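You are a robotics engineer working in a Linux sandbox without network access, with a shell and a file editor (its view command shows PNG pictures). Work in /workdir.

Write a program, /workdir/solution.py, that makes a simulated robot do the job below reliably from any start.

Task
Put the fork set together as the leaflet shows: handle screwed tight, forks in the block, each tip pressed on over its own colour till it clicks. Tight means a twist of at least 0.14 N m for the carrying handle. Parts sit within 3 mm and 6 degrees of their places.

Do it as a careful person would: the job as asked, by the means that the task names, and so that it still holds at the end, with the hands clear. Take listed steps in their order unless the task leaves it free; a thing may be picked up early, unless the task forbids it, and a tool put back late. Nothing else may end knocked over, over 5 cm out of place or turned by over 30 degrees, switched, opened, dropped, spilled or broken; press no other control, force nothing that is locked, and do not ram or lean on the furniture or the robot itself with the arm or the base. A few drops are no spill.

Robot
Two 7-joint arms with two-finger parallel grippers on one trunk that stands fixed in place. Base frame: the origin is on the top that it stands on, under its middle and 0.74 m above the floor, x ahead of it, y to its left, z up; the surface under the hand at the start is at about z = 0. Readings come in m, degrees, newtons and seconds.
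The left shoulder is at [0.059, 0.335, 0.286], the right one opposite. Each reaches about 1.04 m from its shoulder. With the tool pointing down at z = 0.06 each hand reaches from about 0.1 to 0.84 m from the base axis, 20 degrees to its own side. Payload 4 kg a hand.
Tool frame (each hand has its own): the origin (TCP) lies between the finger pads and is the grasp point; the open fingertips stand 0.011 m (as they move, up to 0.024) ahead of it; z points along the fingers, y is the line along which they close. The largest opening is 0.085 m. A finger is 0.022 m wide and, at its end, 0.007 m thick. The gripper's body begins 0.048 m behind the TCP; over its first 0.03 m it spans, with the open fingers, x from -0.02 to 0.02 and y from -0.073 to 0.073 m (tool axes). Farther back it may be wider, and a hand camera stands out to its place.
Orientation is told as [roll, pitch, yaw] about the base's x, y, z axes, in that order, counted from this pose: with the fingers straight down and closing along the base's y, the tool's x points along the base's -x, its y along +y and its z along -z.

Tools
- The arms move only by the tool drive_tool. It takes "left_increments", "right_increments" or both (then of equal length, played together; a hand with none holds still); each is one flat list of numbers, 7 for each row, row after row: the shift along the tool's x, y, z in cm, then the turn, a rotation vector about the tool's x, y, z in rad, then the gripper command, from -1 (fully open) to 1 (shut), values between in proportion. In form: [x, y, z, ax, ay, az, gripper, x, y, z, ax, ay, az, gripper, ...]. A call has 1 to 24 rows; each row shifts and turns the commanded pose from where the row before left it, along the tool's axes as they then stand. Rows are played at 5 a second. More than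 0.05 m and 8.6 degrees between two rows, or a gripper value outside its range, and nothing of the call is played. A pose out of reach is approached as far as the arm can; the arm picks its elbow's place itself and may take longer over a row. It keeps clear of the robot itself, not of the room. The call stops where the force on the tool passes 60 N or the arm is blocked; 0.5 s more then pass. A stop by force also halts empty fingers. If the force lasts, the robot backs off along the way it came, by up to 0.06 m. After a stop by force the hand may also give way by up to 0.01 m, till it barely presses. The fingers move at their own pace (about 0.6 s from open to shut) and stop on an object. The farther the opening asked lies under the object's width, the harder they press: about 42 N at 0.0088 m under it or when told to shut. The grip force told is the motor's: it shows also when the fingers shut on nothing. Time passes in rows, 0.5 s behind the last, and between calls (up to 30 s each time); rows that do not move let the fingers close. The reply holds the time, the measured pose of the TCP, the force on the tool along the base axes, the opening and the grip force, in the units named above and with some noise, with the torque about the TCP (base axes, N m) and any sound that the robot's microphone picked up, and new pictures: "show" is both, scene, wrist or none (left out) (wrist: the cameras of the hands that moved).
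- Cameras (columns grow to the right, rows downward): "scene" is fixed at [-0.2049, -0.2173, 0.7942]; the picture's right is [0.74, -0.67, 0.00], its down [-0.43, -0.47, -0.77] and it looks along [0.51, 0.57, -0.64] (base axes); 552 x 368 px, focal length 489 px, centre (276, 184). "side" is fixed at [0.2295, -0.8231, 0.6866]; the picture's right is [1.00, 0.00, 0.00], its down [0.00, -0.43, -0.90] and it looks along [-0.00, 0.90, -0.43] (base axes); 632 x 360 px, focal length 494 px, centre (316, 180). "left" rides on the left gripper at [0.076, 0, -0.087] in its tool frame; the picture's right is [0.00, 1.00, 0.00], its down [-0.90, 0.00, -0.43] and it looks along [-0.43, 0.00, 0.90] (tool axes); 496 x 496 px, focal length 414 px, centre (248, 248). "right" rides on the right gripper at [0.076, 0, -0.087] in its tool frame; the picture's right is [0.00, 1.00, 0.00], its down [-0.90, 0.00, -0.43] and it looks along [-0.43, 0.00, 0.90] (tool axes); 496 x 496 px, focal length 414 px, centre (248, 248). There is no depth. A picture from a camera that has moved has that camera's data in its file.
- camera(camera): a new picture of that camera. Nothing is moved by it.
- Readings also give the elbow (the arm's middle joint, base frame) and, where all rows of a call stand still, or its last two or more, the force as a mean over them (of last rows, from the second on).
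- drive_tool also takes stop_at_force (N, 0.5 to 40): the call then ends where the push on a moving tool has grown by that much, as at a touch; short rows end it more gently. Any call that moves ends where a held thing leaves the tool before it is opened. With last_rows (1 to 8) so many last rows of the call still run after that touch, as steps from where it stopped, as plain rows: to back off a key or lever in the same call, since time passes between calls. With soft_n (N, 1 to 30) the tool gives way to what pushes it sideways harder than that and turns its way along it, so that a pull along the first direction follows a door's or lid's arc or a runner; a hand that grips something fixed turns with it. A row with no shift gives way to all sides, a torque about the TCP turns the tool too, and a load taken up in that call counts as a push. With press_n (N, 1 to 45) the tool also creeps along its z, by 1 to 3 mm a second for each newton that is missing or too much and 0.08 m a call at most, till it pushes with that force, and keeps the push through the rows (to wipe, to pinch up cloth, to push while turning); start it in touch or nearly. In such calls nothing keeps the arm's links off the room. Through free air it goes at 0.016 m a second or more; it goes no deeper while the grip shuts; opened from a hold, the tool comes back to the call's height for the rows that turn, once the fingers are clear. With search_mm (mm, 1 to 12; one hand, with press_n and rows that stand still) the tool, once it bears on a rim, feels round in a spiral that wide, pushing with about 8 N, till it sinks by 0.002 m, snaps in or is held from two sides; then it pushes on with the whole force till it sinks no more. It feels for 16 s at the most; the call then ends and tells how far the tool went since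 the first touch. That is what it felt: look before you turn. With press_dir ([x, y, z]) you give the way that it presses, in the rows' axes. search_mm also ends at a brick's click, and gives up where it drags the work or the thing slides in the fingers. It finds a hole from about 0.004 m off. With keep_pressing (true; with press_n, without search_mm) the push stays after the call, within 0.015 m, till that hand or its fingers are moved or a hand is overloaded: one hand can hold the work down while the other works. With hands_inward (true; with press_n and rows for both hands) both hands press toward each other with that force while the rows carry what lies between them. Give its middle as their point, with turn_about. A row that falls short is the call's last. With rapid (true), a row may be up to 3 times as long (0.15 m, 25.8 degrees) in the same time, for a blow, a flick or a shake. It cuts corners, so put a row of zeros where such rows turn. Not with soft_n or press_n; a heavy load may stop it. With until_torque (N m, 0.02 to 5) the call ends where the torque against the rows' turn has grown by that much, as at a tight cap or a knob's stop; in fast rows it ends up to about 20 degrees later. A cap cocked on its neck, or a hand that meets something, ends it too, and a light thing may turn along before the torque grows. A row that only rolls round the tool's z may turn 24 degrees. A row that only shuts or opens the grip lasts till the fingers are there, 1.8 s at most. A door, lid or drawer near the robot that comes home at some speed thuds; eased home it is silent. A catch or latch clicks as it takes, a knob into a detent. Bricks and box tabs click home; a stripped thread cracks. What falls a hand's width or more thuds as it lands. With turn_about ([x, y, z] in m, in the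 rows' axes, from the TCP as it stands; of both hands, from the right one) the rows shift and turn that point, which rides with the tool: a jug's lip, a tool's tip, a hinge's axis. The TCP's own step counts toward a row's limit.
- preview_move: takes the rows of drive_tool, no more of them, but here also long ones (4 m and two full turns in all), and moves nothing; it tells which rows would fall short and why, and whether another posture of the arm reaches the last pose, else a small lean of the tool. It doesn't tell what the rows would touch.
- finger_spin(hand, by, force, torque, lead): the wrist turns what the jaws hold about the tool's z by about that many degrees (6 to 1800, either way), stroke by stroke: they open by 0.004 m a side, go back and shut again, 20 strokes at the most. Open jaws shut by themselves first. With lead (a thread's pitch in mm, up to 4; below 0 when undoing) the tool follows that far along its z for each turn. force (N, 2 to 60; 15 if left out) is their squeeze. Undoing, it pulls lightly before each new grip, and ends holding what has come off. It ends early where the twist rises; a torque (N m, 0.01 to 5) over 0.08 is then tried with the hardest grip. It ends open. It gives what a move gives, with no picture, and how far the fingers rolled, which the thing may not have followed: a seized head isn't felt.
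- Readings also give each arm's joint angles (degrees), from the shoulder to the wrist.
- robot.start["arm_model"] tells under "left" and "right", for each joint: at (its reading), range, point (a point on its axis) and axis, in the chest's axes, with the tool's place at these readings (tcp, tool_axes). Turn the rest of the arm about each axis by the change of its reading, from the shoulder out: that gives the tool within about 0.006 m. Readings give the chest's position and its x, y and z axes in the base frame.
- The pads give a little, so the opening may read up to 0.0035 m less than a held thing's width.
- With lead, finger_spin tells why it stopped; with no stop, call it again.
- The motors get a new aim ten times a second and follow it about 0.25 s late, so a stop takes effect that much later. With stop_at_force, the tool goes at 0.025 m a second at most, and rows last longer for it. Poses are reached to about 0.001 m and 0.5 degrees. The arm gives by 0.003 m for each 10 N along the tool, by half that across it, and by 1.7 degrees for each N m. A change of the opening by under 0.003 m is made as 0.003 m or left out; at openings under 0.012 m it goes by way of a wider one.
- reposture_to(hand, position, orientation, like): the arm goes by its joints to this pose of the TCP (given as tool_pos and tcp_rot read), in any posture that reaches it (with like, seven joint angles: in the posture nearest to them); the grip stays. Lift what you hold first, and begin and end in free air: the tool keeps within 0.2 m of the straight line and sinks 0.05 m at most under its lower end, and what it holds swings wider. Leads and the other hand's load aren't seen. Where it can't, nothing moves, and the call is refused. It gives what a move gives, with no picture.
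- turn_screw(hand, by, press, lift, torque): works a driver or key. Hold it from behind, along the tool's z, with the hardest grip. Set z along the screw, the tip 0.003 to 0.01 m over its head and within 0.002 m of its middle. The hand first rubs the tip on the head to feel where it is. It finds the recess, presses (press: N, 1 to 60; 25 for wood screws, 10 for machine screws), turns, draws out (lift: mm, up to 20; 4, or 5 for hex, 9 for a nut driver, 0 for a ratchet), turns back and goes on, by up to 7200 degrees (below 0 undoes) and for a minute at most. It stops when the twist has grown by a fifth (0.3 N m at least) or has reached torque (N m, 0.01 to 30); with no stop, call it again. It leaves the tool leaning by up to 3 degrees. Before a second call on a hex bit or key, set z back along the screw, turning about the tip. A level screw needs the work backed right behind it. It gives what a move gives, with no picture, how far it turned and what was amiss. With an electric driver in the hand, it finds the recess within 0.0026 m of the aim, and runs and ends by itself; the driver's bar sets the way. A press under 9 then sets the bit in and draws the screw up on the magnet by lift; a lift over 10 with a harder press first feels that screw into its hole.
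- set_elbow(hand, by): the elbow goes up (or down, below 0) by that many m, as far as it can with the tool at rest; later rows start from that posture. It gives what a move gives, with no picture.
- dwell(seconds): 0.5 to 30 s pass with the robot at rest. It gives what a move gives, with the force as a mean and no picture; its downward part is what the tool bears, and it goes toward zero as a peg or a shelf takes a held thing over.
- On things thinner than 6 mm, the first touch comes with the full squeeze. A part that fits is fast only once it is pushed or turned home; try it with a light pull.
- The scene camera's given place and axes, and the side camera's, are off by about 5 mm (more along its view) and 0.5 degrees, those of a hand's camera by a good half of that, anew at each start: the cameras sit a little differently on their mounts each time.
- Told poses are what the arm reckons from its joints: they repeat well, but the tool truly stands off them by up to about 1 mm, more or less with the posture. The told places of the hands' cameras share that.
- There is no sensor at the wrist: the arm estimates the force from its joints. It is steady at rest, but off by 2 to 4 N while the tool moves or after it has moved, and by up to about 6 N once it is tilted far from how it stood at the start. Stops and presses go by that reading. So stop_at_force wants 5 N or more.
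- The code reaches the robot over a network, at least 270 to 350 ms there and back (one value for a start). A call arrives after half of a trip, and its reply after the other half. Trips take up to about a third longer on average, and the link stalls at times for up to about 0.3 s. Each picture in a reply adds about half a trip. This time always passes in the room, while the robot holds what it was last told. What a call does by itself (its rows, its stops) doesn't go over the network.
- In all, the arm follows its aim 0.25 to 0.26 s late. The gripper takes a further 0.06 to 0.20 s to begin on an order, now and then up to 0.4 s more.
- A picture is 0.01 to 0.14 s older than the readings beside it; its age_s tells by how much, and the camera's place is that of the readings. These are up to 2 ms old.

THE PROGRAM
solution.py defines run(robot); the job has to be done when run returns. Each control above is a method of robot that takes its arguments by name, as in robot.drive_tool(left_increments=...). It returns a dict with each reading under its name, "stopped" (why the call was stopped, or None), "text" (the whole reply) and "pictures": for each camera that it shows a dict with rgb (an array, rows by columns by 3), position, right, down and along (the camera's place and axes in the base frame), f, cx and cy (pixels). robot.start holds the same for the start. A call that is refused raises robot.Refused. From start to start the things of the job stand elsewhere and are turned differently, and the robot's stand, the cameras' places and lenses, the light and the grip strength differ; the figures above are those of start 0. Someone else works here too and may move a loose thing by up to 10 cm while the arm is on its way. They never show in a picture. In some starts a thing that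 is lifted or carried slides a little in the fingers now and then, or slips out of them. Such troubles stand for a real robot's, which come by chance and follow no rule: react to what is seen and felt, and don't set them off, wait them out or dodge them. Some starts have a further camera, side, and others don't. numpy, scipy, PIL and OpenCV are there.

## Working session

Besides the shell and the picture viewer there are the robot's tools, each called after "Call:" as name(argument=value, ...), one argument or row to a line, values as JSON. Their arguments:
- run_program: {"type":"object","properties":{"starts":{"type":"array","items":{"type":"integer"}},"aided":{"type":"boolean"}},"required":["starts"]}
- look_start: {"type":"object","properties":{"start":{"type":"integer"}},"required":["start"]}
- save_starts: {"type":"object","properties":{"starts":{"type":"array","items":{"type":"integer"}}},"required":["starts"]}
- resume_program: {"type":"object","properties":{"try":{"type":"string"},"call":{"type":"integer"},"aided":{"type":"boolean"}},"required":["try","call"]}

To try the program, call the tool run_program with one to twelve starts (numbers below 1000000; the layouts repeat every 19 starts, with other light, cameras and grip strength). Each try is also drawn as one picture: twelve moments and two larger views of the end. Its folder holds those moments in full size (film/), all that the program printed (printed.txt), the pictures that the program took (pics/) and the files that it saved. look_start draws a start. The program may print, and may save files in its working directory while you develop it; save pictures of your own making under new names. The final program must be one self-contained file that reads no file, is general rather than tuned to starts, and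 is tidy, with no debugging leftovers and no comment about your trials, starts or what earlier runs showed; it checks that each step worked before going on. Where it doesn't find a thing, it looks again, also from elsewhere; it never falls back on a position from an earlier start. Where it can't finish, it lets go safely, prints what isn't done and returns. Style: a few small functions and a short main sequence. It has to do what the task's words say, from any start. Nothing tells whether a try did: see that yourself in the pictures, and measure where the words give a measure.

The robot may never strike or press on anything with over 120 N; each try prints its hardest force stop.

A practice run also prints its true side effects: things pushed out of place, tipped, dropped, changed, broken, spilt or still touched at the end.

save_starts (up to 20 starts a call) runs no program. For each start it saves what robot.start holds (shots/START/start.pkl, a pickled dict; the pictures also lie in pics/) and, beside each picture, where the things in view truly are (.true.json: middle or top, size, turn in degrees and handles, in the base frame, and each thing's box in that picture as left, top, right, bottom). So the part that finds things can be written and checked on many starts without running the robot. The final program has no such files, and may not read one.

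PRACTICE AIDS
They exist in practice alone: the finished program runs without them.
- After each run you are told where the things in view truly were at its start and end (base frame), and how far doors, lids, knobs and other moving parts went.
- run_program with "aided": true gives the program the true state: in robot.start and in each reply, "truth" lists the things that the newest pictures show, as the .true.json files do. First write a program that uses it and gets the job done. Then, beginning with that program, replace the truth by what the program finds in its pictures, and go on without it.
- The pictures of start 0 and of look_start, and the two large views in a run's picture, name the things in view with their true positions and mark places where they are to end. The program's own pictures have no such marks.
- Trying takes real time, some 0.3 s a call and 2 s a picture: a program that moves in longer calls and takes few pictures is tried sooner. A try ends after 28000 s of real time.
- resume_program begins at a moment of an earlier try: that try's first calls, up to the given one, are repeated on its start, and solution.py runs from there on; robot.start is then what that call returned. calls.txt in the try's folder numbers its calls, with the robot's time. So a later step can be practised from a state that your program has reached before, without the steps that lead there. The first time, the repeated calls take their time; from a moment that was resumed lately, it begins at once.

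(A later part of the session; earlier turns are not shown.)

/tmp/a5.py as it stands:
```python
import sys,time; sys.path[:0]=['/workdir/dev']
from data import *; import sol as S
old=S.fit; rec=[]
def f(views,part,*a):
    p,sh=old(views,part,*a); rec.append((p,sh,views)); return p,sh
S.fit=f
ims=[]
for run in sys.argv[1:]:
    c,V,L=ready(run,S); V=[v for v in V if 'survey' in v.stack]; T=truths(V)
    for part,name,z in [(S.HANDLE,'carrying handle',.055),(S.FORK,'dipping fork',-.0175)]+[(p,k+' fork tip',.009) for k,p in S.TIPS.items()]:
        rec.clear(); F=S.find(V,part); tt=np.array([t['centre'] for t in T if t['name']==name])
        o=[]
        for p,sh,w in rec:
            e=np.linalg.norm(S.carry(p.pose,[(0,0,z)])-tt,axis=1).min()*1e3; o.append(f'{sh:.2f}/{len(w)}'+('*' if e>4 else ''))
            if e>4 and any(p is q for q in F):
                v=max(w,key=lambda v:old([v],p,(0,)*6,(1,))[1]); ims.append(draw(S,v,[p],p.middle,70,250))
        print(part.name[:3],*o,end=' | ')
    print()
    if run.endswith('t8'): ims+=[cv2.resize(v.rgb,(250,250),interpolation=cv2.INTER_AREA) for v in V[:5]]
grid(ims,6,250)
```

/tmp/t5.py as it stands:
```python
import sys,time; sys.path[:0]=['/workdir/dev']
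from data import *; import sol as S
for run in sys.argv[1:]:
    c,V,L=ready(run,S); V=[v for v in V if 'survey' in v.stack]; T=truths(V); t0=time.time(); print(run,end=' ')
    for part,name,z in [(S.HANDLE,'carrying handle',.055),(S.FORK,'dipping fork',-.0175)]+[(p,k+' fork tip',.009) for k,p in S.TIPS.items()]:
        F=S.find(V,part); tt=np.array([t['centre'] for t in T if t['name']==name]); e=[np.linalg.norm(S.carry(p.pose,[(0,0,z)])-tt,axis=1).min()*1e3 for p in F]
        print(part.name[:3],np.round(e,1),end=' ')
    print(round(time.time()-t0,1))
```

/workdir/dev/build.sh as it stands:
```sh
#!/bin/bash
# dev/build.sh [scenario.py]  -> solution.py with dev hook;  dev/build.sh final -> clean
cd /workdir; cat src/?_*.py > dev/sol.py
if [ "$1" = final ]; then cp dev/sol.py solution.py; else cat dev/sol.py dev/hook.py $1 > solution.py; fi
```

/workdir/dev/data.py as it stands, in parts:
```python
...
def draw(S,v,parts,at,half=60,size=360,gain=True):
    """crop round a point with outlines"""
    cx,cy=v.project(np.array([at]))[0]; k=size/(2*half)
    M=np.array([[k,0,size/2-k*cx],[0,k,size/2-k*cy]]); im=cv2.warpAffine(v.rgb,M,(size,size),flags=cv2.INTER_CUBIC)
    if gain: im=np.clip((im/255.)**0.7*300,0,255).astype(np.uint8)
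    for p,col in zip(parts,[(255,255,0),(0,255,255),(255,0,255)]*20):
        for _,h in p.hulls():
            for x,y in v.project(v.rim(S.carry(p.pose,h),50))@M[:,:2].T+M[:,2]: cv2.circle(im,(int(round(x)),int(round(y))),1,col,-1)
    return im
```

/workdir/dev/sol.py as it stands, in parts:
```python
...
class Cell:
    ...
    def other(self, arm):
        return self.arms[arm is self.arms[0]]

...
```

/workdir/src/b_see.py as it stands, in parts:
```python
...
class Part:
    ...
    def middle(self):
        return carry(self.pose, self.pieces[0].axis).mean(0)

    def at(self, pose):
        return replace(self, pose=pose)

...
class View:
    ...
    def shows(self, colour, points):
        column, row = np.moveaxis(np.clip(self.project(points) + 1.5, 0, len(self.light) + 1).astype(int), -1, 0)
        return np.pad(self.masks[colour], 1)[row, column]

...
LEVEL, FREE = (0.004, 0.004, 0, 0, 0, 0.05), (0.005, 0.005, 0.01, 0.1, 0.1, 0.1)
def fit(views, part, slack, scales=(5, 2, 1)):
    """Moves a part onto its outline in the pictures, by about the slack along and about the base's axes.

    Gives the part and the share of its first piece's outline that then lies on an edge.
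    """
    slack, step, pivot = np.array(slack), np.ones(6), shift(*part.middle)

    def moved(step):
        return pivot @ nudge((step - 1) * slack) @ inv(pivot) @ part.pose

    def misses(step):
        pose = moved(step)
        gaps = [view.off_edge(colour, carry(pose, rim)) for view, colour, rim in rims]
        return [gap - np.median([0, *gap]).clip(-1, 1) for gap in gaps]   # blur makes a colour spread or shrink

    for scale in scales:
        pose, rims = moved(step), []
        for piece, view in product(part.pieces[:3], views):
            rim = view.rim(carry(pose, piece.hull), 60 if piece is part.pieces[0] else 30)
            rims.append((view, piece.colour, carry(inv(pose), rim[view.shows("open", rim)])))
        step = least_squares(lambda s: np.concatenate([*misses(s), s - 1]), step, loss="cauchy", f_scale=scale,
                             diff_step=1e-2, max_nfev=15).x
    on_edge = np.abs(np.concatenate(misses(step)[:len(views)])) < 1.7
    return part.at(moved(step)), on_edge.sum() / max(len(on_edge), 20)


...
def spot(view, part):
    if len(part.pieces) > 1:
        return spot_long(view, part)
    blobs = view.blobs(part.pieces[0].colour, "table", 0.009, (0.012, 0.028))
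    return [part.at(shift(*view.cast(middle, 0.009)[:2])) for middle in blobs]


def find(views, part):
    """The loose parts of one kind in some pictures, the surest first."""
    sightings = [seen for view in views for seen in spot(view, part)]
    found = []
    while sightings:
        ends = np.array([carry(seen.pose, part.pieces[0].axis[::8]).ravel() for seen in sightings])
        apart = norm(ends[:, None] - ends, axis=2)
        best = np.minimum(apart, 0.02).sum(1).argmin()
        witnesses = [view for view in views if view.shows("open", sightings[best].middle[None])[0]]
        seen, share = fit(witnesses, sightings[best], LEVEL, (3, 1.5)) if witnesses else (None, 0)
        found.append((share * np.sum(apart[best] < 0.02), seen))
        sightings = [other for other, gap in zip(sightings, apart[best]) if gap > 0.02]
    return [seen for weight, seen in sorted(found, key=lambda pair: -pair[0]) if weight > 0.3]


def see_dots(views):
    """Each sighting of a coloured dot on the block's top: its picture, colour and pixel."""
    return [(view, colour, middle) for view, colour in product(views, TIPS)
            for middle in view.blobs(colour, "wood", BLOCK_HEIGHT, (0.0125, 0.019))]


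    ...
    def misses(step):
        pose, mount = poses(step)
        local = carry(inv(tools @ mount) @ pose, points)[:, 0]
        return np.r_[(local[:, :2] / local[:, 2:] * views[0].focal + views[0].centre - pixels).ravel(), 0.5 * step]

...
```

View /workdir/view/a.jpg

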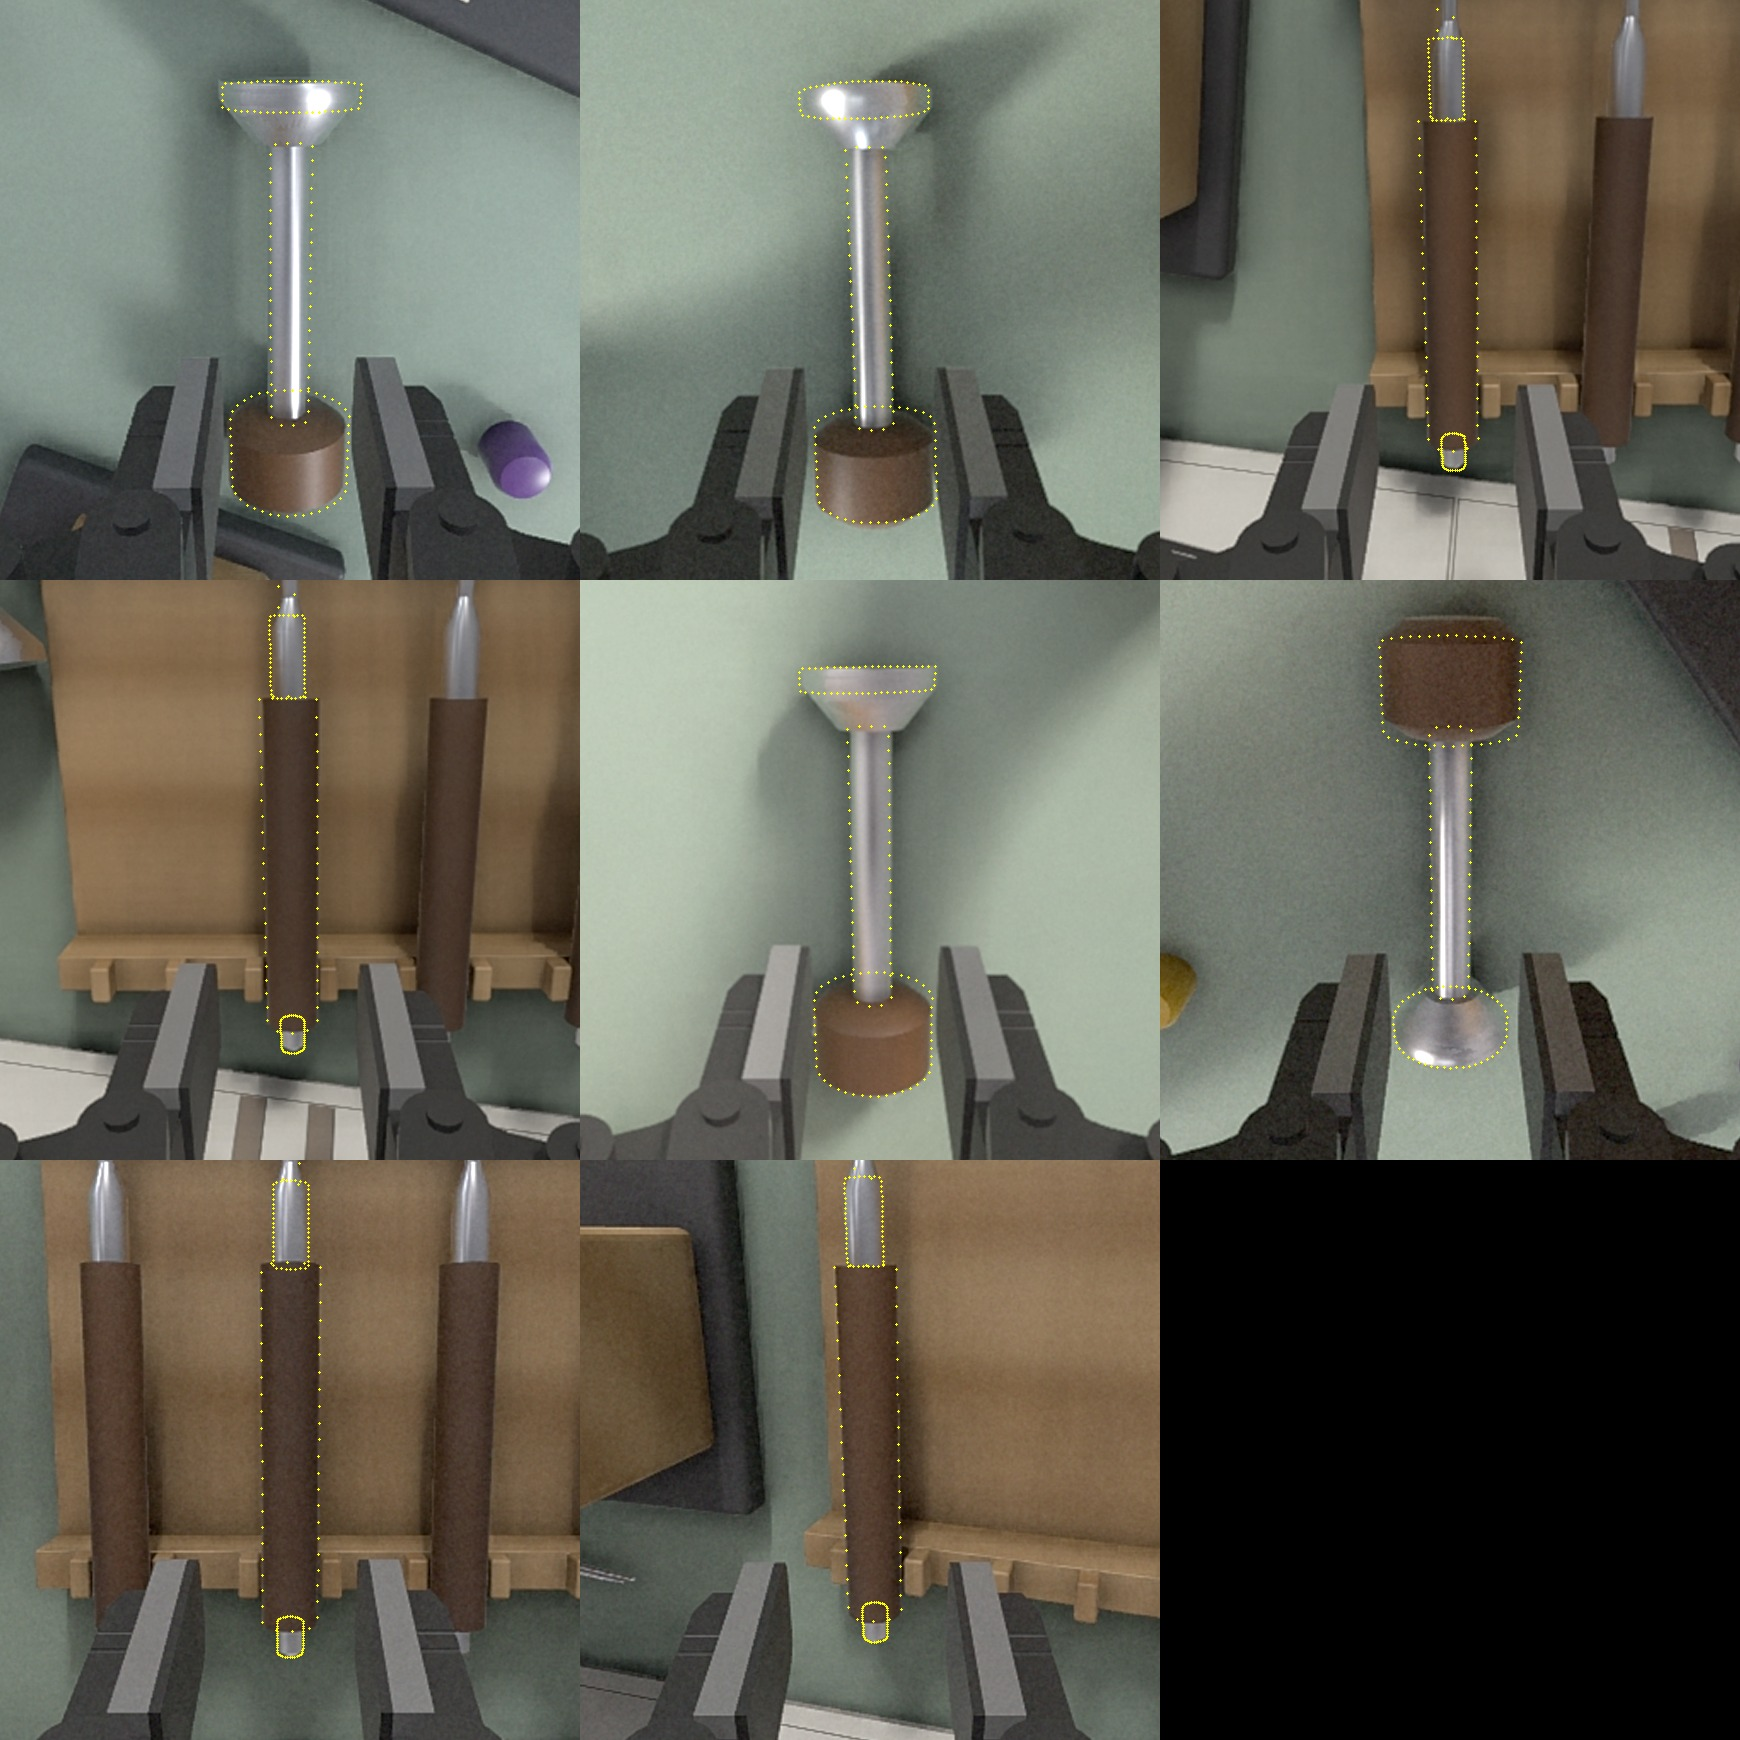

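```bash
cd /workdir && sed -i 's/for _,h in p.hulls():/for h in [q.hull for q in p.pieces]:/' dev/data.py && python /tmp/a5.py $(cd runs; ls -d 010*)
```

```text
han 0.55/4 | for 0.80/3 0.77/3 0.83/3 0.84/3 0.66/5 0.65/4 0.83/3 | red 0.88/6 | yel 0.96/4 | gre 1.00/6 | blu 0.90/5 | whi 0.91/5 0.28/6* | pur 0.99/6 | 
han 0.69/7 0.69/7 | for 0.98/3 0.89/4 0.67/5 0.95/3 0.68/4 0.66/6 0.98/2 | red 0.93/8 | yel 0.85/6 | gre 0.95/5 0.48/5* | blu 0.95/6 | whi 0.87/6 | pur 0.85/7 | 
han 0.74/5 | for 0.76/5 0.93/3 0.62/7 0.84/4 0.91/3 0.66/5 0.93/3 0.68/7 | red 0.99/3 | yel 1.00/2 | gre 0.97/2 0.52/4* | blu 0.96/6 | whi 0.86/5 | pur 0.94/6 | 
han 0.88/8 0.36/3* 0.11/7* 0.11/9* 0.51/5* 0.30/6* | for 0.97/6 0.93/5 0.84/7 0.95/4 0.87/7 0.91/4 0.90/4 0.87/7 0.94/5 | red 0.76/10 | yel 0.74/7 | gre 0.97/10 | blu 1.00/7 | whi 0.87/6 | pur 0.89/3 | 
han 0.73/12 0.08/12* 0.30/11* | for 0.94/6 0.88/8 0.85/10 0.96/5 0.97/5 0.98/6 0.95/6 0.98/6 0.93/5 0.86/12 0.89/9 | red 0.93/9 | yel 0.94/10 | gre 0.88/9 0.49/5* | blu 0.66/12 | whi 0.84/13 0.36/14* | pur 0.74/13 | 
han 0.84/10 0.19/7* 0.24/7* 0.35/4* | for 0.96/5 0.93/5 0.91/4 0.89/6 0.95/5 0.95/5 0.95/2 | red 0.86/10 | yel 0.89/8 | gre 0.96/9 | blu 0.95/9 | whi 0.64/5 | pur 0.72/9 | 
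han 0.84/7 0.30/4* 0.34/4* 0.26/7* 0.21/5* | for 0.96/6 0.85/6 0.92/7 0.85/6 0.95/5 0.90/6 0.85/7 0.85/6 0.93/6 0.96/6 | red 0.95/5 | yel 0.94/8 | gre 0.97/10 | blu 0.92/10 | whi 0.85/5 | pur 0.86/10 | 
han 0.56/7 0.13/6* 0.24/1* 0.21/3* | for 0.76/3 0.71/3 0.33/2 0.55/3 0.55/2* | red 0.97/5 | yel 1.00/2 | gre 0.96/4 | blu 1.00/5 | whi 0.93/6 | pur 0.97/6 | 
```

View /workdir/view/a.jpg

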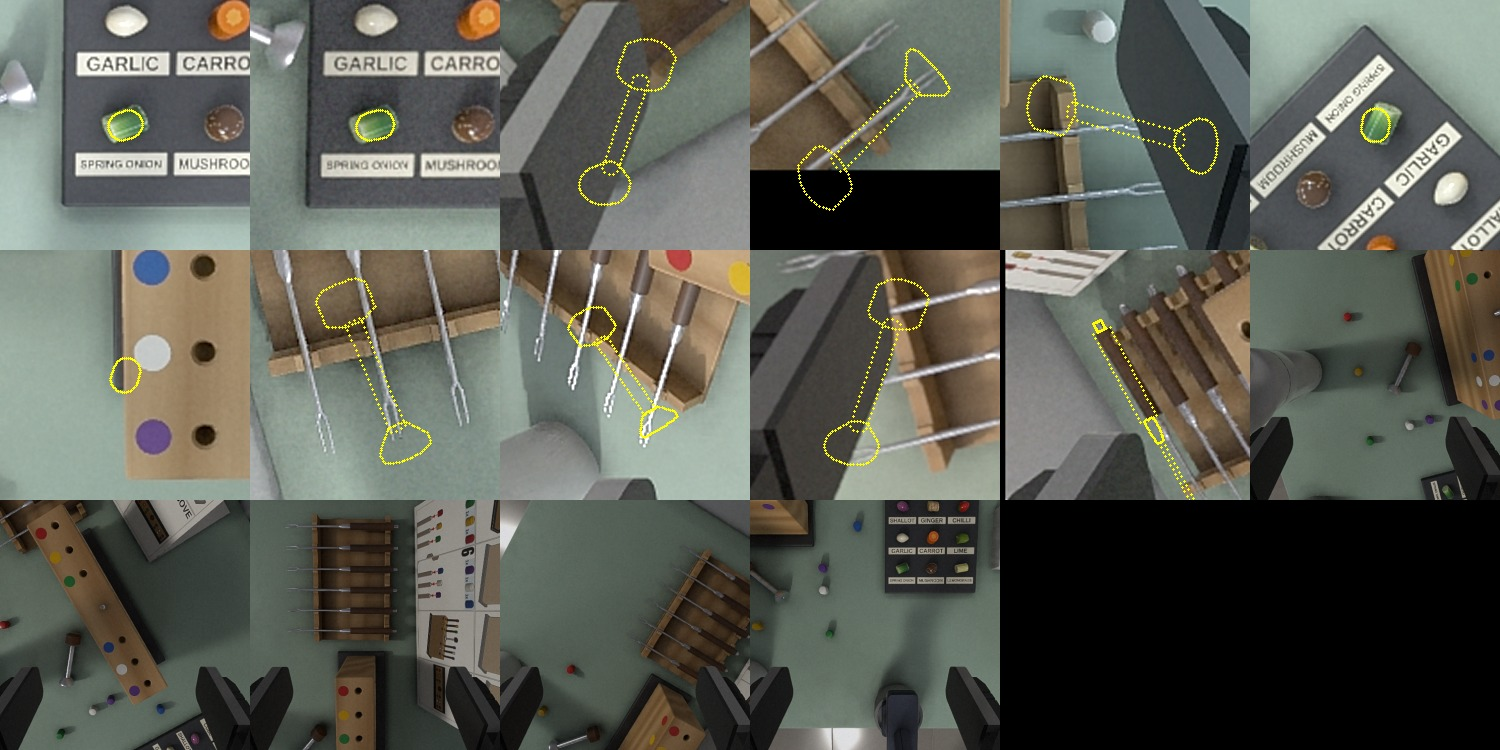

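```bash
cd /workdir && python - <<'E'
p='src/b_see.py'; s=open(p).read()
s=s.replace('''    on_edge = np.abs(np.concatenate(misses(step)[:len(views)])) < 1.7
    return part.at(moved(step)), on_edge.sum() / max(len(on_edge), 20)''','''    on_edge = np.abs(np.concatenate(misses(step))) < 1.7
    return part.at(moved(step)), on_edge.sum() / max(len(on_edge), 30)''').replace("the share of its first piece's outline","the share of its outline")
a=s.index('def find(views'); b=s.index('def see_dots')
s=s[:a]+'''def find(views, kind):
    """The loose parts of one kind in some pictures, the surest first."""
    fits, found = [], []
    for view in views:
        for seen in spot(view, kind):
            witnesses = [other for other in views if other is view or other.shows("open", seen.middle[None])[0]]
            fits.append(fit(witnesses, seen, LEVEL, (3, 1.5)))
    for seen, share in sorted(fits, key=lambda pair: -pair[1]):
        if share > 0.55 and all(norm(seen.middle - other.middle) > 0.02 for other in found):
            found.append(seen)
    return found


'''+s[b:]
open(p,'w').write(s)
p='src/e_job.py'; s=open(p).read()
open(p,'w').write(s)
E
dev/build.sh; python /tmp/t5.py $(cd runs; ls -d 010*)
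```

```text
010_start0 han [0.8] for [0.4 0.4 0.4 0.6 0.3 0.2] red [0.8] yel [0.5] gre [0.3] blu [0.4] whi [0.8] pur [0.4] 2.9
010_start1 han [0.9] for [0.3 1.2 1.2 0.3 0.6 0.4] red [0.5] yel [0.3] gre [0.5] blu [0.3] whi [0.5] pur [0.5] 4.0
010_start11 han [2.4] for [1.1 0.9 0.3 0.9 1.1 0.5] red [0.3] yel [0.3] gre [0.3] blu [0.9] whi [1.8] pur [0.6] 3.6
010_start3 han [1.1] for [0.8 0.8 0.3 0.4 0.5 0.9] red [0.3] yel [0.7] gre [0.5] blu [0.5] whi [1.5] pur [0.7] 9.0
010_start4 han [0.3] for [1.1 0.6 1.2 0.1 1.2 1. ] red [0.5] yel [0.5] gre [0.5] blu [0.7] whi [1.4] pur [0.6] 13.8
010_start5 han [0.4] for [0.4 0.3 0.6 0.7 1.  0.8] red [0.8] yel [0.7] gre [0.5] blu [0.8] whi [1.3] pur [0.6] 7.9
010_start6 han [0.9] for [0.9 1.2 1.2 1.6 1.2 0.8] red [0.1] yel [0.4] gre [0.8] blu [0.6] whi [1.4] pur [0.5] 9.3
010_start8 han [1.5] for [ 0.8  1.3 11.2  0.6] red [1.] yel [0.7] gre [0.6] blu [0.9] whi [1.1] pur [0.8] 2.4
```

Call:
run_program(
  starts=[100,101,102,103,104,105,106,107,108,109],
  aided=true,
)

```text
start 100: the program ran to its end; ended at 947 s after 443 calls; force stops 0; side effects: none; picture: runs/012_start100/film.png
truly, at the start (base frame, m): dipping fork middle [0.396, 0.397, 0.03], turned -93.0 degrees; dipping fork middle [0.394, 0.356, 0.03], turned -93.0 degrees; dipping fork middle [0.393, 0.315, 0.03], turned -93.0 degrees; dipping fork middle [0.391, 0.274, 0.03], turned -93.0 degrees; dipping fork middle [0.389, 0.233, 0.03], turned -93.0 degrees; dipping fork middle [0.387, 0.192, 0.03], turned -93.0 degrees; carrying handle middle [0.203, -0.096, 0.016], turned -175.0 degrees; red fork tip middle [0.292, -0.017, 0.009], turned 105.0 degrees; yellow fork tip middle [0.172, 0.032, 0.009], turned -81.0 degrees; green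 fork tip middle [0.254, -0.171, 0.009], turned 20.0 degrees; blue fork tip middle [0.248, 0.049, 0.009], turned -19.0 degrees; white fork tip middle [0.39, -0.319, 0.009], turned -40.0 degrees; purple fork tip middle [0.319, -0.177, 0.009], turned -90.0 degrees; notched rest middle [0.411, 0.294, 0.016], turned -93.0 degrees; leaflet middle [0.627, 0.204, 0.133], turned -89.0 degrees; fork block middle [0.4, -0.065, 0.081], turned -90.0 degrees
truly, at the end (base frame, m): dipping fork middle [0.407, -0.196, 0.133], turned -127.0 degrees; dipping fork middle [0.406, -0.158, 0.133], turned -103.0 degrees; dipping fork middle [0.406, -0.12, 0.133], turned -87.0 degrees; dipping fork middle [0.406, 0.066, 0.133], turned -127.0 degrees; dipping fork middle [0.406, 0.028, 0.133], turned -115.0 degrees; dipping fork middle [0.406, -0.01, 0.133], turned -121.0 degrees; carrying handle middle [0.406, -0.065, 0.205], turned -170.0 degrees; red fork tip middle [0.406, 0.066, 0.244], turned 116.0 degrees; yellow fork tip middle [0.406, 0.028, 0.244], turned 29.0 degrees; green fork tip middle [0.406, -0.01, 0.244], turned 9.0 degrees; blue fork tip middle [0.406, -0.12, 0.244], turned 105.0 degrees; white fork tip middle [0.406, -0.158, 0.244], turned -63.0 degrees; purple fork tip middle [0.406, -0.196, 0.244], turned -131.0 degrees; lemongrass chunk middle [0.301, -0.528, 0.019], turned -80.0 degrees; lime chunk middle [0.361, -0.528, 0.021], turned -82.0 degrees; mushroom cap middle [0.301, -0.468, 0.02], turned -78.0 degrees

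start 101: the program ran to its end; ended at 1072 s after 506 calls; force stops 0; side effects: none; picture: runs/012_start101/film.png
truly, at the start (base frame, m): dipping fork middle [0.315, 0.372, 0.03], turned -106.0 degrees; dipping fork middle [0.304, 0.333, 0.03], turned -106.0 degrees; dipping fork middle [0.293, 0.294, 0.03], turned -106.0 degrees; dipping fork middle [0.281, 0.254, 0.03], turned -106.0 degrees; dipping fork middle [0.27, 0.215, 0.03], turned -106.0 degrees; dipping fork middle [0.259, 0.175, 0.03], turned -106.0 degrees; carrying handle middle [0.171, -0.017, 0.016], turned 21.0 degrees; red fork tip middle [0.509, -0.303, 0.009], turned 70.0 degrees; yellow fork tip middle [0.515, -0.084, 0.009], turned 10.0 degrees; green fork tip middle [0.279, -0.053, 0.009], turned -102.0 degrees; blue fork tip middle [0.27, -0.15, 0.009], turned 155.0 degrees; white fork tip middle [0.288, -0.226, 0.009], turned 148.0 degrees; purple fork tip middle [0.321, -0.034, 0.009], turned -122.0 degrees; fork block middle [0.4, -0.065, 0.081], turned -90.0 degrees; notched rest middle [0.306, 0.269, 0.016], turned -106.0 degrees; leaflet middle [0.635, 0.22, 0.133], turned -90.0 degrees
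truly, at the end (base frame, m): dipping fork middle [0.406, -0.196, 0.133], turned -107.0 degrees; dipping fork middle [0.407, -0.158, 0.133], turned -97.0 degrees; dipping fork middle [0.406, -0.12, 0.133], turned -87.0 degrees; dipping fork middle [0.406, 0.066, 0.133], turned -126.0 degrees; dipping fork middle [0.406, 0.028, 0.133], turned -108.0 degrees; dipping fork middle [0.406, -0.01, 0.133], turned -108.0 degrees; carrying handle middle [0.406, -0.065, 0.205], turned -173.0 degrees; red fork tip middle [0.406, 0.066, 0.244], turned 119.0 degrees; yellow fork tip middle [0.406, 0.028, 0.244], turned -21.0 degrees; green fork tip middle [0.406, -0.01, 0.244], turned -92.0 degrees; blue fork tip middle [0.406, -0.12, 0.244], turned -175.0 degrees; white fork tip middle [0.406, -0.158, 0.244], turned 123.0 degrees; purple fork tip middle [0.406, -0.196, 0.244], turned -143.0 degrees; lemongrass chunk middle [0.301, -0.528, 0.019], turned -80.0 degrees; lime chunk middle [0.361, -0.528, 0.021], turned -82.0 degrees; mushroom cap middle [0.301, -0.468, 0.02], turned -78.0 degrees

start 102: the program ran to its end; ended at 1341 s after 636 calls; force stops 0; side effects: none; picture: runs/012_start102/film.png
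truly, at the start (base frame, m): dipping fork middle [0.297, 0.782, 0.03], turned -104.0 degrees; dipping fork middle [0.287, 0.742, 0.03], turned -104.0 degrees; dipping fork middle [0.278, 0.702, 0.03], turned -104.0 degrees; dipping fork middle [0.268, 0.663, 0.03], turned -104.0 degrees; dipping fork middle [0.258, 0.623, 0.03], turned -104.0 degrees; dipping fork middle [0.248, 0.583, 0.03], turned -104.0 degrees; carrying handle middle [0.286, 0.312, 0.016], turned 66.0 degrees; red fork tip middle [0.47, 0.1, 0.009], turned 155.0 degrees; yellow fork tip middle [0.259, 0.49, 0.009], turned -74.0 degrees; green fork tip middle [0.395, 0.081, 0.009], turned 14.0 degrees; blue fork tip middle [0.201, 0.206, 0.009], turned -63.0 degrees; white fork tip middle [0.143, 0.349, 0.009], turned 143.0 degrees; purple fork tip middle [0.211, 0.418, 0.009], turned -84.0 degrees; bouillon cube middle [0.481, -0.008, 0.02], turned -108.0 degrees; small shallot middle [0.421, -0.008, 0.02], turned -115.0 degrees; small peeled clove middle [0.361, -0.008, 0.02], turned -93.0 degrees
truly, at the end (base frame, m): dipping fork middle [0.406, 0.204, 0.133], turned -25.0 degrees; dipping fork middle [0.406, 0.241, 0.133], turned -25.0 degrees; dipping fork middle [0.406, 0.28, 0.133], turned -13.0 degrees; dipping fork middle [0.406, 0.466, 0.133], turned -157.0 degrees; dipping fork middle [0.406, 0.428, 0.133], turned -168.0 degrees; dipping fork middle [0.406, 0.39, 0.133], turned -140.0 degrees; carrying handle middle [0.406, 0.335, 0.205], turned -40.0 degrees; red fork tip middle [0.406, 0.466, 0.244], turned -145.0 degrees; yellow fork tip middle [0.406, 0.428, 0.244], turned -9.0 degrees; green fork tip middle [0.406, 0.39, 0.244], turned 93.0 degrees; blue fork tip middle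 [0.406, 0.28, 0.244], turned -165.0 degrees; white fork tip middle [0.383, 0.255, 0.159], turned -110.0 degrees; purple fork tip middle [0.211, 0.418, 0.009], turned -84.0 degrees; lemongrass chunk middle [0.301, -0.128, 0.019], turned -80.0 degrees; lime chunk middle [0.361, -0.128, 0.021], turned -82.0 degrees; marble holder middle [0.361, -0.34, 0.015], turned -90.0 degrees

start 103: the program ran to its end; ended at 1090 s after 477 calls; force stops 0; side effects: none; picture: runs/012_start103/film.png
truly, at the start (base frame, m): dipping fork middle [0.366, 0.748, 0.03], turned -91.0 degrees; dipping fork middle [0.365, 0.707, 0.03], turned -91.0 degrees; dipping fork middle [0.365, 0.666, 0.03], turned -91.0 degrees; dipping fork middle [0.364, 0.625, 0.03], turned -91.0 degrees; dipping fork middle [0.363, 0.584, 0.03], turned -91.0 degrees; dipping fork middle [0.363, 0.543, 0.03], turned -91.0 degrees; carrying handle middle [0.277, 0.282, 0.016], turned 50.0 degrees; red fork tip middle [0.191, 0.414, 0.009], turned 175.0 degrees; yellow fork tip middle [0.182, 0.3, 0.009], turned -149.0 degrees; green fork tip middle [0.165, 0.145, 0.009], turned -50.0 degrees; blue fork tip middle [0.388, 0.084, 0.009], turned -19.0 degrees; white fork tip middle [0.258, 0.156, 0.009], turned 58.0 degrees; purple fork tip middle [0.303, 0.157, 0.009], turned -104.0 degrees; small peeled clove middle [0.361, -0.008, 0.02], turned -93.0 degrees; small shallot middle [0.421, -0.008, 0.02], turned -115.0 degrees; spring onion chunk middle [0.301, -0.008, 0.02], turned -69.0 degrees
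truly, at the end (base frame, m): dipping fork middle [0.406, 0.204, 0.133], turned -18.0 degrees; dipping fork middle [0.405, 0.242, 0.133], turned -18.0 degrees; dipping fork middle [0.405, 0.28, 0.133], turned -20.0 degrees; dipping fork middle [0.406, 0.466, 0.133], turned -121.0 degrees; dipping fork middle [0.406, 0.428, 0.133], turned -140.0 degrees; dipping fork middle [0.406, 0.39, 0.133], turned -119.0 degrees; carrying handle middle [0.406, 0.335, 0.205], turned -148.0 degrees; red fork tip middle [0.406, 0.466, 0.244], turned -97.0 degrees; yellow fork tip middle [0.406, 0.428, 0.244], turned 152.0 degrees; green fork tip middle [0.406, 0.39, 0.244], turned -89.0 degrees; blue fork tip middle [0.406, 0.28, 0.244], turned 21.0 degrees; white fork tip middle [0.405, 0.242, 0.244], turned -22.0 degrees; purple fork tip middle [0.406, 0.204, 0.244], turned -55.0 degrees; green infuser basket middle [0.286, -0.545, 0.028], turned -90.0 degrees; yellow infuser basket middle [0.378, -0.545, 0.028], turned -90.0 degrees; fork block middle [0.4, 0.335, 0.081], turned -90.0 degrees

start 104: the program ran to its end; ended at 1083 s after 490 calls; force stops 0; side effects: none; picture: runs/012_start104/film.png
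truly, at the start (base frame, m): dipping fork middle [0.394, 0.392, 0.03], turned -94.0 degrees; dipping fork middle [0.391, 0.351, 0.03], turned -94.0 degrees; dipping fork middle [0.388, 0.31, 0.03], turned -94.0 degrees; dipping fork middle [0.386, 0.269, 0.03], turned -94.0 degrees; dipping fork middle [0.383, 0.228, 0.03], turned -94.0 degrees; dipping fork middle [0.38, 0.187, 0.03], turned -94.0 degrees; carrying handle middle [0.269, 0.084, 0.016], turned -125.0 degrees; red fork tip middle [0.51, -0.265, 0.009], turned 61.0 degrees; yellow fork tip middle [0.193, -0.202, 0.009], turned -56.0 degrees; green fork tip middle [0.235, -0.24, 0.009], turned -83.0 degrees; blue fork tip middle [0.425, -0.323, 0.009], turned 55.0 degrees; white fork tip middle [0.388, -0.26, 0.009], turned -96.0 degrees; purple fork tip middle [0.184, 0.2, 0.009], turned 173.0 degrees; fork block middle [0.4, -0.065, 0.081], turned -90.0 degrees; leaflet middle [0.63, 0.214, 0.133], turned -89.0 degrees; notched rest middle [0.406, 0.288, 0.016], turned -94.0 degrees
truly, at the end (base frame, m): dipping fork middle [0.406, -0.196, 0.133], turned -54.0 degrees; dipping fork middle [0.406, -0.158, 0.133], turned -45.0 degrees; dipping fork middle [0.406, -0.12, 0.133], turned -87.0 degrees; dipping fork middle [0.406, 0.066, 0.133], turned -127.0 degrees; dipping fork middle [0.406, 0.028, 0.133], turned 143.0 degrees; dipping fork middle [0.405, -0.01, 0.133], turned -91.0 degrees; carrying handle middle [0.406, -0.065, 0.205], turned 65.0 degrees; red fork tip middle [0.406, 0.066, 0.244], turned 56.0 degrees; yellow fork tip middle [0.406, 0.028, 0.244], turned -15.0 degrees; green fork tip middle [0.405, -0.01, 0.244], turned -53.0 degrees; blue fork tip middle [0.406, -0.12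, 0.244], turned 57.0 degrees; white fork tip middle [0.406, -0.158, 0.244], turned -137.0 degrees; purple fork tip middle [0.406, -0.196, 0.244], turned 156.0 degrees; lemongrass chunk middle [0.301, -0.528, 0.019], turned -80.0 degrees; lime chunk middle [0.361, -0.528, 0.021], turned -82.0 degrees; mushroom cap middle [0.301, -0.468, 0.02], turned -78.0 degrees

start 105: the program ran to its end; ended at 1002 s after 459 calls; force stops 0; side effects: none; picture: runs/012_start105/film.png
truly, at the start (base frame, m): dipping fork middle [0.355, 0.359, 0.03], turned -92.0 degrees; dipping fork middle [0.354, 0.318, 0.03], turned -92.0 degrees; dipping fork middle [0.352, 0.277, 0.03], turned -92.0 degrees; dipping fork middle [0.351, 0.236, 0.03], turned -92.0 degrees; dipping fork middle [0.349, 0.195, 0.03], turned -92.0 degrees; dipping fork middle [0.348, 0.154, 0.03], turned -92.0 degrees; carrying handle middle [0.269, -0.294, 0.016], turned -77.0 degrees; red fork tip middle [0.275, 0.033, 0.009], turned -164.0 degrees; yellow fork tip middle [0.22, -0.048, 0.009], turned -9.0 degrees; green fork tip middle [0.342, -0.276, 0.009], turned 11.0 degrees; blue fork tip middle [0.489, 0.091, 0.009], turned 68.0 degrees; white fork tip middle [0.269, -0.04, 0.009], turned -26.0 degrees; purple fork tip middle [0.287, -0.091, 0.009], turned 1.0 degrees; fork block middle [0.4, -0.065, 0.081], turned -90.0 degrees; notched rest middle [0.371, 0.256, 0.016], turned -92.0 degrees; leaflet middle [0.635, 0.22, 0.133], turned -90.0 degrees
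truly, at the end (base frame, m): dipping fork middle [0.406, -0.195, 0.133], turned -113.0 degrees; dipping fork middle [0.406, -0.159, 0.133], turned -103.0 degrees; dipping fork middle [0.406, -0.12, 0.133], turned -86.0 degrees; dipping fork middle [0.405, 0.066, 0.133], turned 140.0 degrees; dipping fork middle [0.406, 0.028, 0.133], turned 153.0 degrees; dipping fork middle [0.406, -0.009, 0.133], turned 161.0 degrees; carrying handle middle [0.406, -0.065, 0.205], turned 175.0 degrees; red fork tip middle [0.406, 0.066, 0.244], turned 135.0 degrees; yellow fork tip middle [0.406, 0.028, 0.244], turned -125.0 degrees; green fork tip middle [0.381, -0.345, 0.008], turned 136.0 degrees; blue fork tip middle [0.489, 0.091, 0.009], turned 68.0 degrees; white fork tip middle [0.269, -0.04, 0.009], turned -26.0 degrees; purple fork tip middle [0.287, -0.091, 0.009], turned 1.0 degrees; spring onion chunk middle [0.301, -0.408, 0.02], turned -69.0 degrees; notched rest middle [0.372, 0.26, 0.016], turned -92.0 degrees; fork block middle [0.4, -0.065, 0.081], turned -90.0 degrees

start 106: the program ran to its end; ended at 1204 s after 556 calls; force stops 0; side effects: none; picture: runs/012_start106/film.png
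truly, at the start (base frame, m): dipping fork middle [0.32, 0.649, 0.03], turned -83.0 degrees; dipping fork middle [0.325, 0.608, 0.03], turned -83.0 degrees; dipping fork middle [0.329, 0.567, 0.03], turned -83.0 degrees; dipping fork middle [0.334, 0.526, 0.03], turned -83.0 degrees; dipping fork middle [0.339, 0.486, 0.03], turned -83.0 degrees; dipping fork middle [0.343, 0.445, 0.03], turned -83.0 degrees; carrying handle middle [0.317, -0.009, 0.016], turned 67.0 degrees; red fork tip middle [0.143, 0.238, 0.009], turned 107.0 degrees; yellow fork tip middle [0.15, 0.585, 0.009], turned 102.0 degrees; green fork tip middle [0.129, -0.005, 0.009], turned 142.0 degrees; blue fork tip middle [0.255, 0.314, 0.009], turned -94.0 degrees; white fork tip middle [0.195, 0.206, 0.009], turned -124.0 degrees; purple fork tip middle [0.254, 0.132, 0.009], turned 126.0 degrees; notched rest middle [0.351, 0.549, 0.016], turned -83.0 degrees; leaflet middle [0.578, 0.516, 0.133], turned -92.0 degrees; fork block middle [0.35, 0.235, 0.081], turned -90.0 degrees
truly, at the end (base frame, m): dipping fork middle [0.356, 0.105, 0.133], turned -70.0 degrees; dipping fork middle [0.356, 0.143, 0.133], turned -48.0 degrees; dipping fork middle [0.356, 0.181, 0.133], turned -33.0 degrees; dipping fork middle [0.355, 0.366, 0.133], turned -146.0 degrees; dipping fork middle [0.355, 0.328, 0.133], turned -156.0 degrees; dipping fork middle [0.356, 0.291, 0.133], turned -169.0 degrees; carrying handle middle [0.356, 0.235, 0.205], turned -134.0 degrees; red fork tip middle [0.355, 0.366, 0.244], turned 48.0 degrees; yellow fork tip middle [0.355, 0.328, 0.244], turned 1.0 degrees; green fork tip middle [0.356, -0.095, 0.02], turned 11.0 degrees; blue fork tip middle [0.255, 0.314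, 0.009], turned -94.0 degrees; white fork tip middle [0.195, 0.206, 0.009], turned -124.0 degrees; purple fork tip middle [0.254, 0.132, 0.009], turned 126.0 degrees; lemongrass chunk middle [0.251, -0.228, 0.019], turned -80.0 degrees; mushroom cap middle [0.251, -0.168, 0.02], turned -78.0 degrees; lime chunk middle [0.311, -0.228, 0.021], turned -82.0 degrees

start 107: the program ran to its end; ended at 227 s after 140 calls; force stops 0; side effects: fk handle is still touched; picture: runs/012_start107/film.png
truly, at the start (base frame, m): dipping fork middle [0.261, 0.372, 0.03], turned -71.0 degrees; dipping fork middle [0.274, 0.334, 0.03], turned -71.0 degrees; dipping fork middle [0.287, 0.295, 0.03], turned -71.0 degrees; dipping fork middle [0.301, 0.256, 0.03], turned -71.0 degrees; dipping fork middle [0.314, 0.217, 0.03], turned -71.0 degrees; dipping fork middle [0.327, 0.179, 0.03], turned -71.0 degrees; carrying handle middle [0.269, -0.077, 0.016], turned -121.0 degrees; red fork tip middle [0.549, -0.244, 0.009], turned -17.0 degrees; yellow fork tip middle [0.529, -0.117, 0.009], turned -167.0 degrees; green fork tip middle [0.254, 0.057, 0.009], turned -167.0 degrees; blue fork tip middle [0.158, -0.159, 0.009], turned -149.0 degrees; white fork tip middle [0.199, 0.027, 0.009], turned 15.0 degrees; purple fork tip middle [0.219, -0.191, 0.009], turned -53.0 degrees; fork block middle [0.4, -0.065, 0.081], turned -90.0 degrees; notched rest middle [0.312, 0.282, 0.016], turned -71.0 degrees; leaflet middle [0.624, 0.15, 0.133], turned -92.0 degrees
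truly, at the end (base frame, m): dipping fork middle [0.261, 0.372, 0.03], turned -71.0 degrees; dipping fork middle [0.274, 0.334, 0.03], turned -71.0 degrees; dipping fork middle [0.287, 0.295, 0.03], turned -71.0 degrees; dipping fork middle [0.301, 0.256, 0.03], turned -71.0 degrees; dipping fork middle [0.314, 0.217, 0.03], turned -71.0 degrees; dipping fork middle [0.327, 0.179, 0.03], turned -71.0 degrees; carrying handle middle [0.412, -0.058, 0.233], turned 58.0 degrees; red fork tip middle [0.549, -0.244, 0.009], turned -17.0 degrees; yellow fork tip middle [0.529, -0.117, 0.009], turned -167.0 degrees; green fork tip middle [0.254, 0.057, 0.009], turned -167.0 degrees; blue fork tip middle [0.158, -0.159, 0.009], turned -149.0 degrees; white fork tip middle [0.199, 0.027, 0.009], turned 15.0 degrees; purple fork tip middle [0.219, -0.191, 0.009], turned -53.0 degrees; fork block middle [0.4, -0.065, 0.081], turned -90.0 degrees; leaflet middle [0.624, 0.15, 0.133], turned -92.0 degrees; lemongrass chunk middle [0.301, -0.528, 0.019], turned -80.0 degrees

start 108: the program ran to its end; ended at 975 s after 453 calls; force stops 0; side effects: none; picture: runs/012_start108/film.png
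truly, at the start (base frame, m): dipping fork middle [0.333, 0.353, 0.03], turned -88.0 degrees; dipping fork middle [0.335, 0.312, 0.03], turned -88.0 degrees; dipping fork middle [0.336, 0.271, 0.03], turned -88.0 degrees; dipping fork middle [0.337, 0.23, 0.03], turned -88.0 degrees; dipping fork middle [0.339, 0.189, 0.03], turned -88.0 degrees; dipping fork middle [0.34, 0.148, 0.03], turned -88.0 degrees; carrying handle middle [0.341, -0.286, 0.016], turned 176.0 degrees; red fork tip middle [0.165, -0.101, 0.009], turned -132.0 degrees; yellow fork tip middle [0.495, 0.114, 0.009], turned 16.0 degrees; green fork tip middle [0.275, -0.211, 0.009], turned 124.0 degrees; blue fork tip middle [0.288, -0.037, 0.009], turned -142.0 degrees; white fork tip middle [0.207, -0.015, 0.009], turned 19.0 degrees; purple fork tip middle [0.219, -0.113, 0.009], turned 111.0 degrees; fork block middle [0.4, -0.065, 0.081], turned -90.0 degrees; notched rest middle [0.356, 0.252, 0.016], turned -88.0 degrees; leaflet middle [0.63, 0.191, 0.133], turned -89.0 degrees
truly, at the end (base frame, m): dipping fork middle [0.406, -0.196, 0.133], turned -90.0 degrees; dipping fork middle [0.406, -0.157, 0.133], turned -81.0 degrees; dipping fork middle [0.406, -0.119, 0.133], turned -73.0 degrees; dipping fork middle [0.406, 0.066, 0.133], turned -105.0 degrees; dipping fork middle [0.406, 0.028, 0.133], turned -123.0 degrees; dipping fork middle [0.406, -0.01, 0.133], turned -110.0 degrees; carrying handle middle [0.406, -0.065, 0.205], turned -166.0 degrees; red fork tip middle [0.406, 0.066, 0.244], turned -70.0 degrees; yellow fork tip middle [0.406, 0.028, 0.244], turned 33.0 degrees; green fork tip middle [0.406, -0.01, 0.244], turned 136.0 degrees; blue fork tip middle [0.406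, -0.119, 0.244], turned -154.0 degrees; white fork tip middle [0.406, -0.157, 0.244], turned 129.0 degrees; purple fork tip middle [0.406, -0.196, 0.244], turned -149.0 degrees; lemongrass chunk middle [0.301, -0.528, 0.019], turned -80.0 degrees; lime chunk middle [0.361, -0.528, 0.021], turned -82.0 degrees; mushroom cap middle [0.301, -0.468, 0.02], turned -78.0 degrees

start 109: the program ran to its end; ended at 1098 s after 528 calls; force stops 0; side effects: none; picture: runs/012_start109/film.png
truly, at the start (base frame, m): dipping fork middle [0.359, 0.668, 0.03], turned -91.0 degrees; dipping fork middle [0.359, 0.627, 0.03], turned -91.0 degrees; dipping fork middle [0.359, 0.586, 0.03], turned -91.0 degrees; dipping fork middle [0.358, 0.545, 0.03], turned -91.0 degrees; dipping fork middle [0.358, 0.504, 0.03], turned -91.0 degrees; dipping fork middle [0.357, 0.463, 0.03], turned -91.0 degrees; carrying handle middle [0.216, 0.133, 0.016], turned 92.0 degrees; red fork tip middle [0.254, 0.32, 0.009], turned 176.0 degrees; yellow fork tip middle [0.207, 0.28, 0.009], turned -120.0 degrees; green fork tip middle [0.271, 0.25, 0.009], turned -36.0 degrees; blue fork tip middle [0.228, 0.025, 0.009], turned 32.0 degrees; purple fork tip middle [0.268, 0.062, 0.009], turned -75.0 degrees; leaflet middle [0.584, 0.52, 0.133], turned -90.0 degrees; notched rest middle [0.378, 0.566, 0.016], turned -91.0 degrees; fork block middle [0.35, 0.235, 0.081], turned -90.0 degrees; bouillon cube middle [0.431, -0.108, 0.02], turned -108.0 degrees
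truly, at the end (base frame, m): dipping fork middle [0.356, 0.104, 0.133], turned -35.0 degrees; dipping fork middle [0.356, 0.142, 0.133], turned -55.0 degrees; dipping fork middle [0.355, 0.18, 0.133], turned -32.0 degrees; dipping fork middle [0.355, 0.366, 0.133], turned -123.0 degrees; dipping fork middle [0.355, 0.328, 0.133], turned -145.0 degrees; dipping fork middle [0.355, 0.29, 0.133], turned -166.0 degrees; carrying handle middle [0.356, 0.235, 0.205], turned -42.0 degrees; red fork tip middle [0.355, 0.366, 0.244], turned 169.0 degrees; yellow fork tip middle [0.355, 0.328, 0.244], turned 160.0 degrees; green fork tip middle [0.355, 0.29, 0.244], turned -15.0 degrees; blue fork tip middle [0.355, 0.18, 0.244], turned 117.0 degrees; white fork tip middle [0.356, 0.142, 0.244], turned 128.0 degrees; purple fork tip middle [0.356, 0.104, 0.244], turned -75.0 degrees; yellow infuser basket middle [0.328, -0.645, 0.028], turned -90.0 degrees; green infuser basket middle [0.236, -0.645, 0.028], turned -90.0 degrees; marble holder middle [0.311, -0.44, 0.015], turned -90.0 degrees
```

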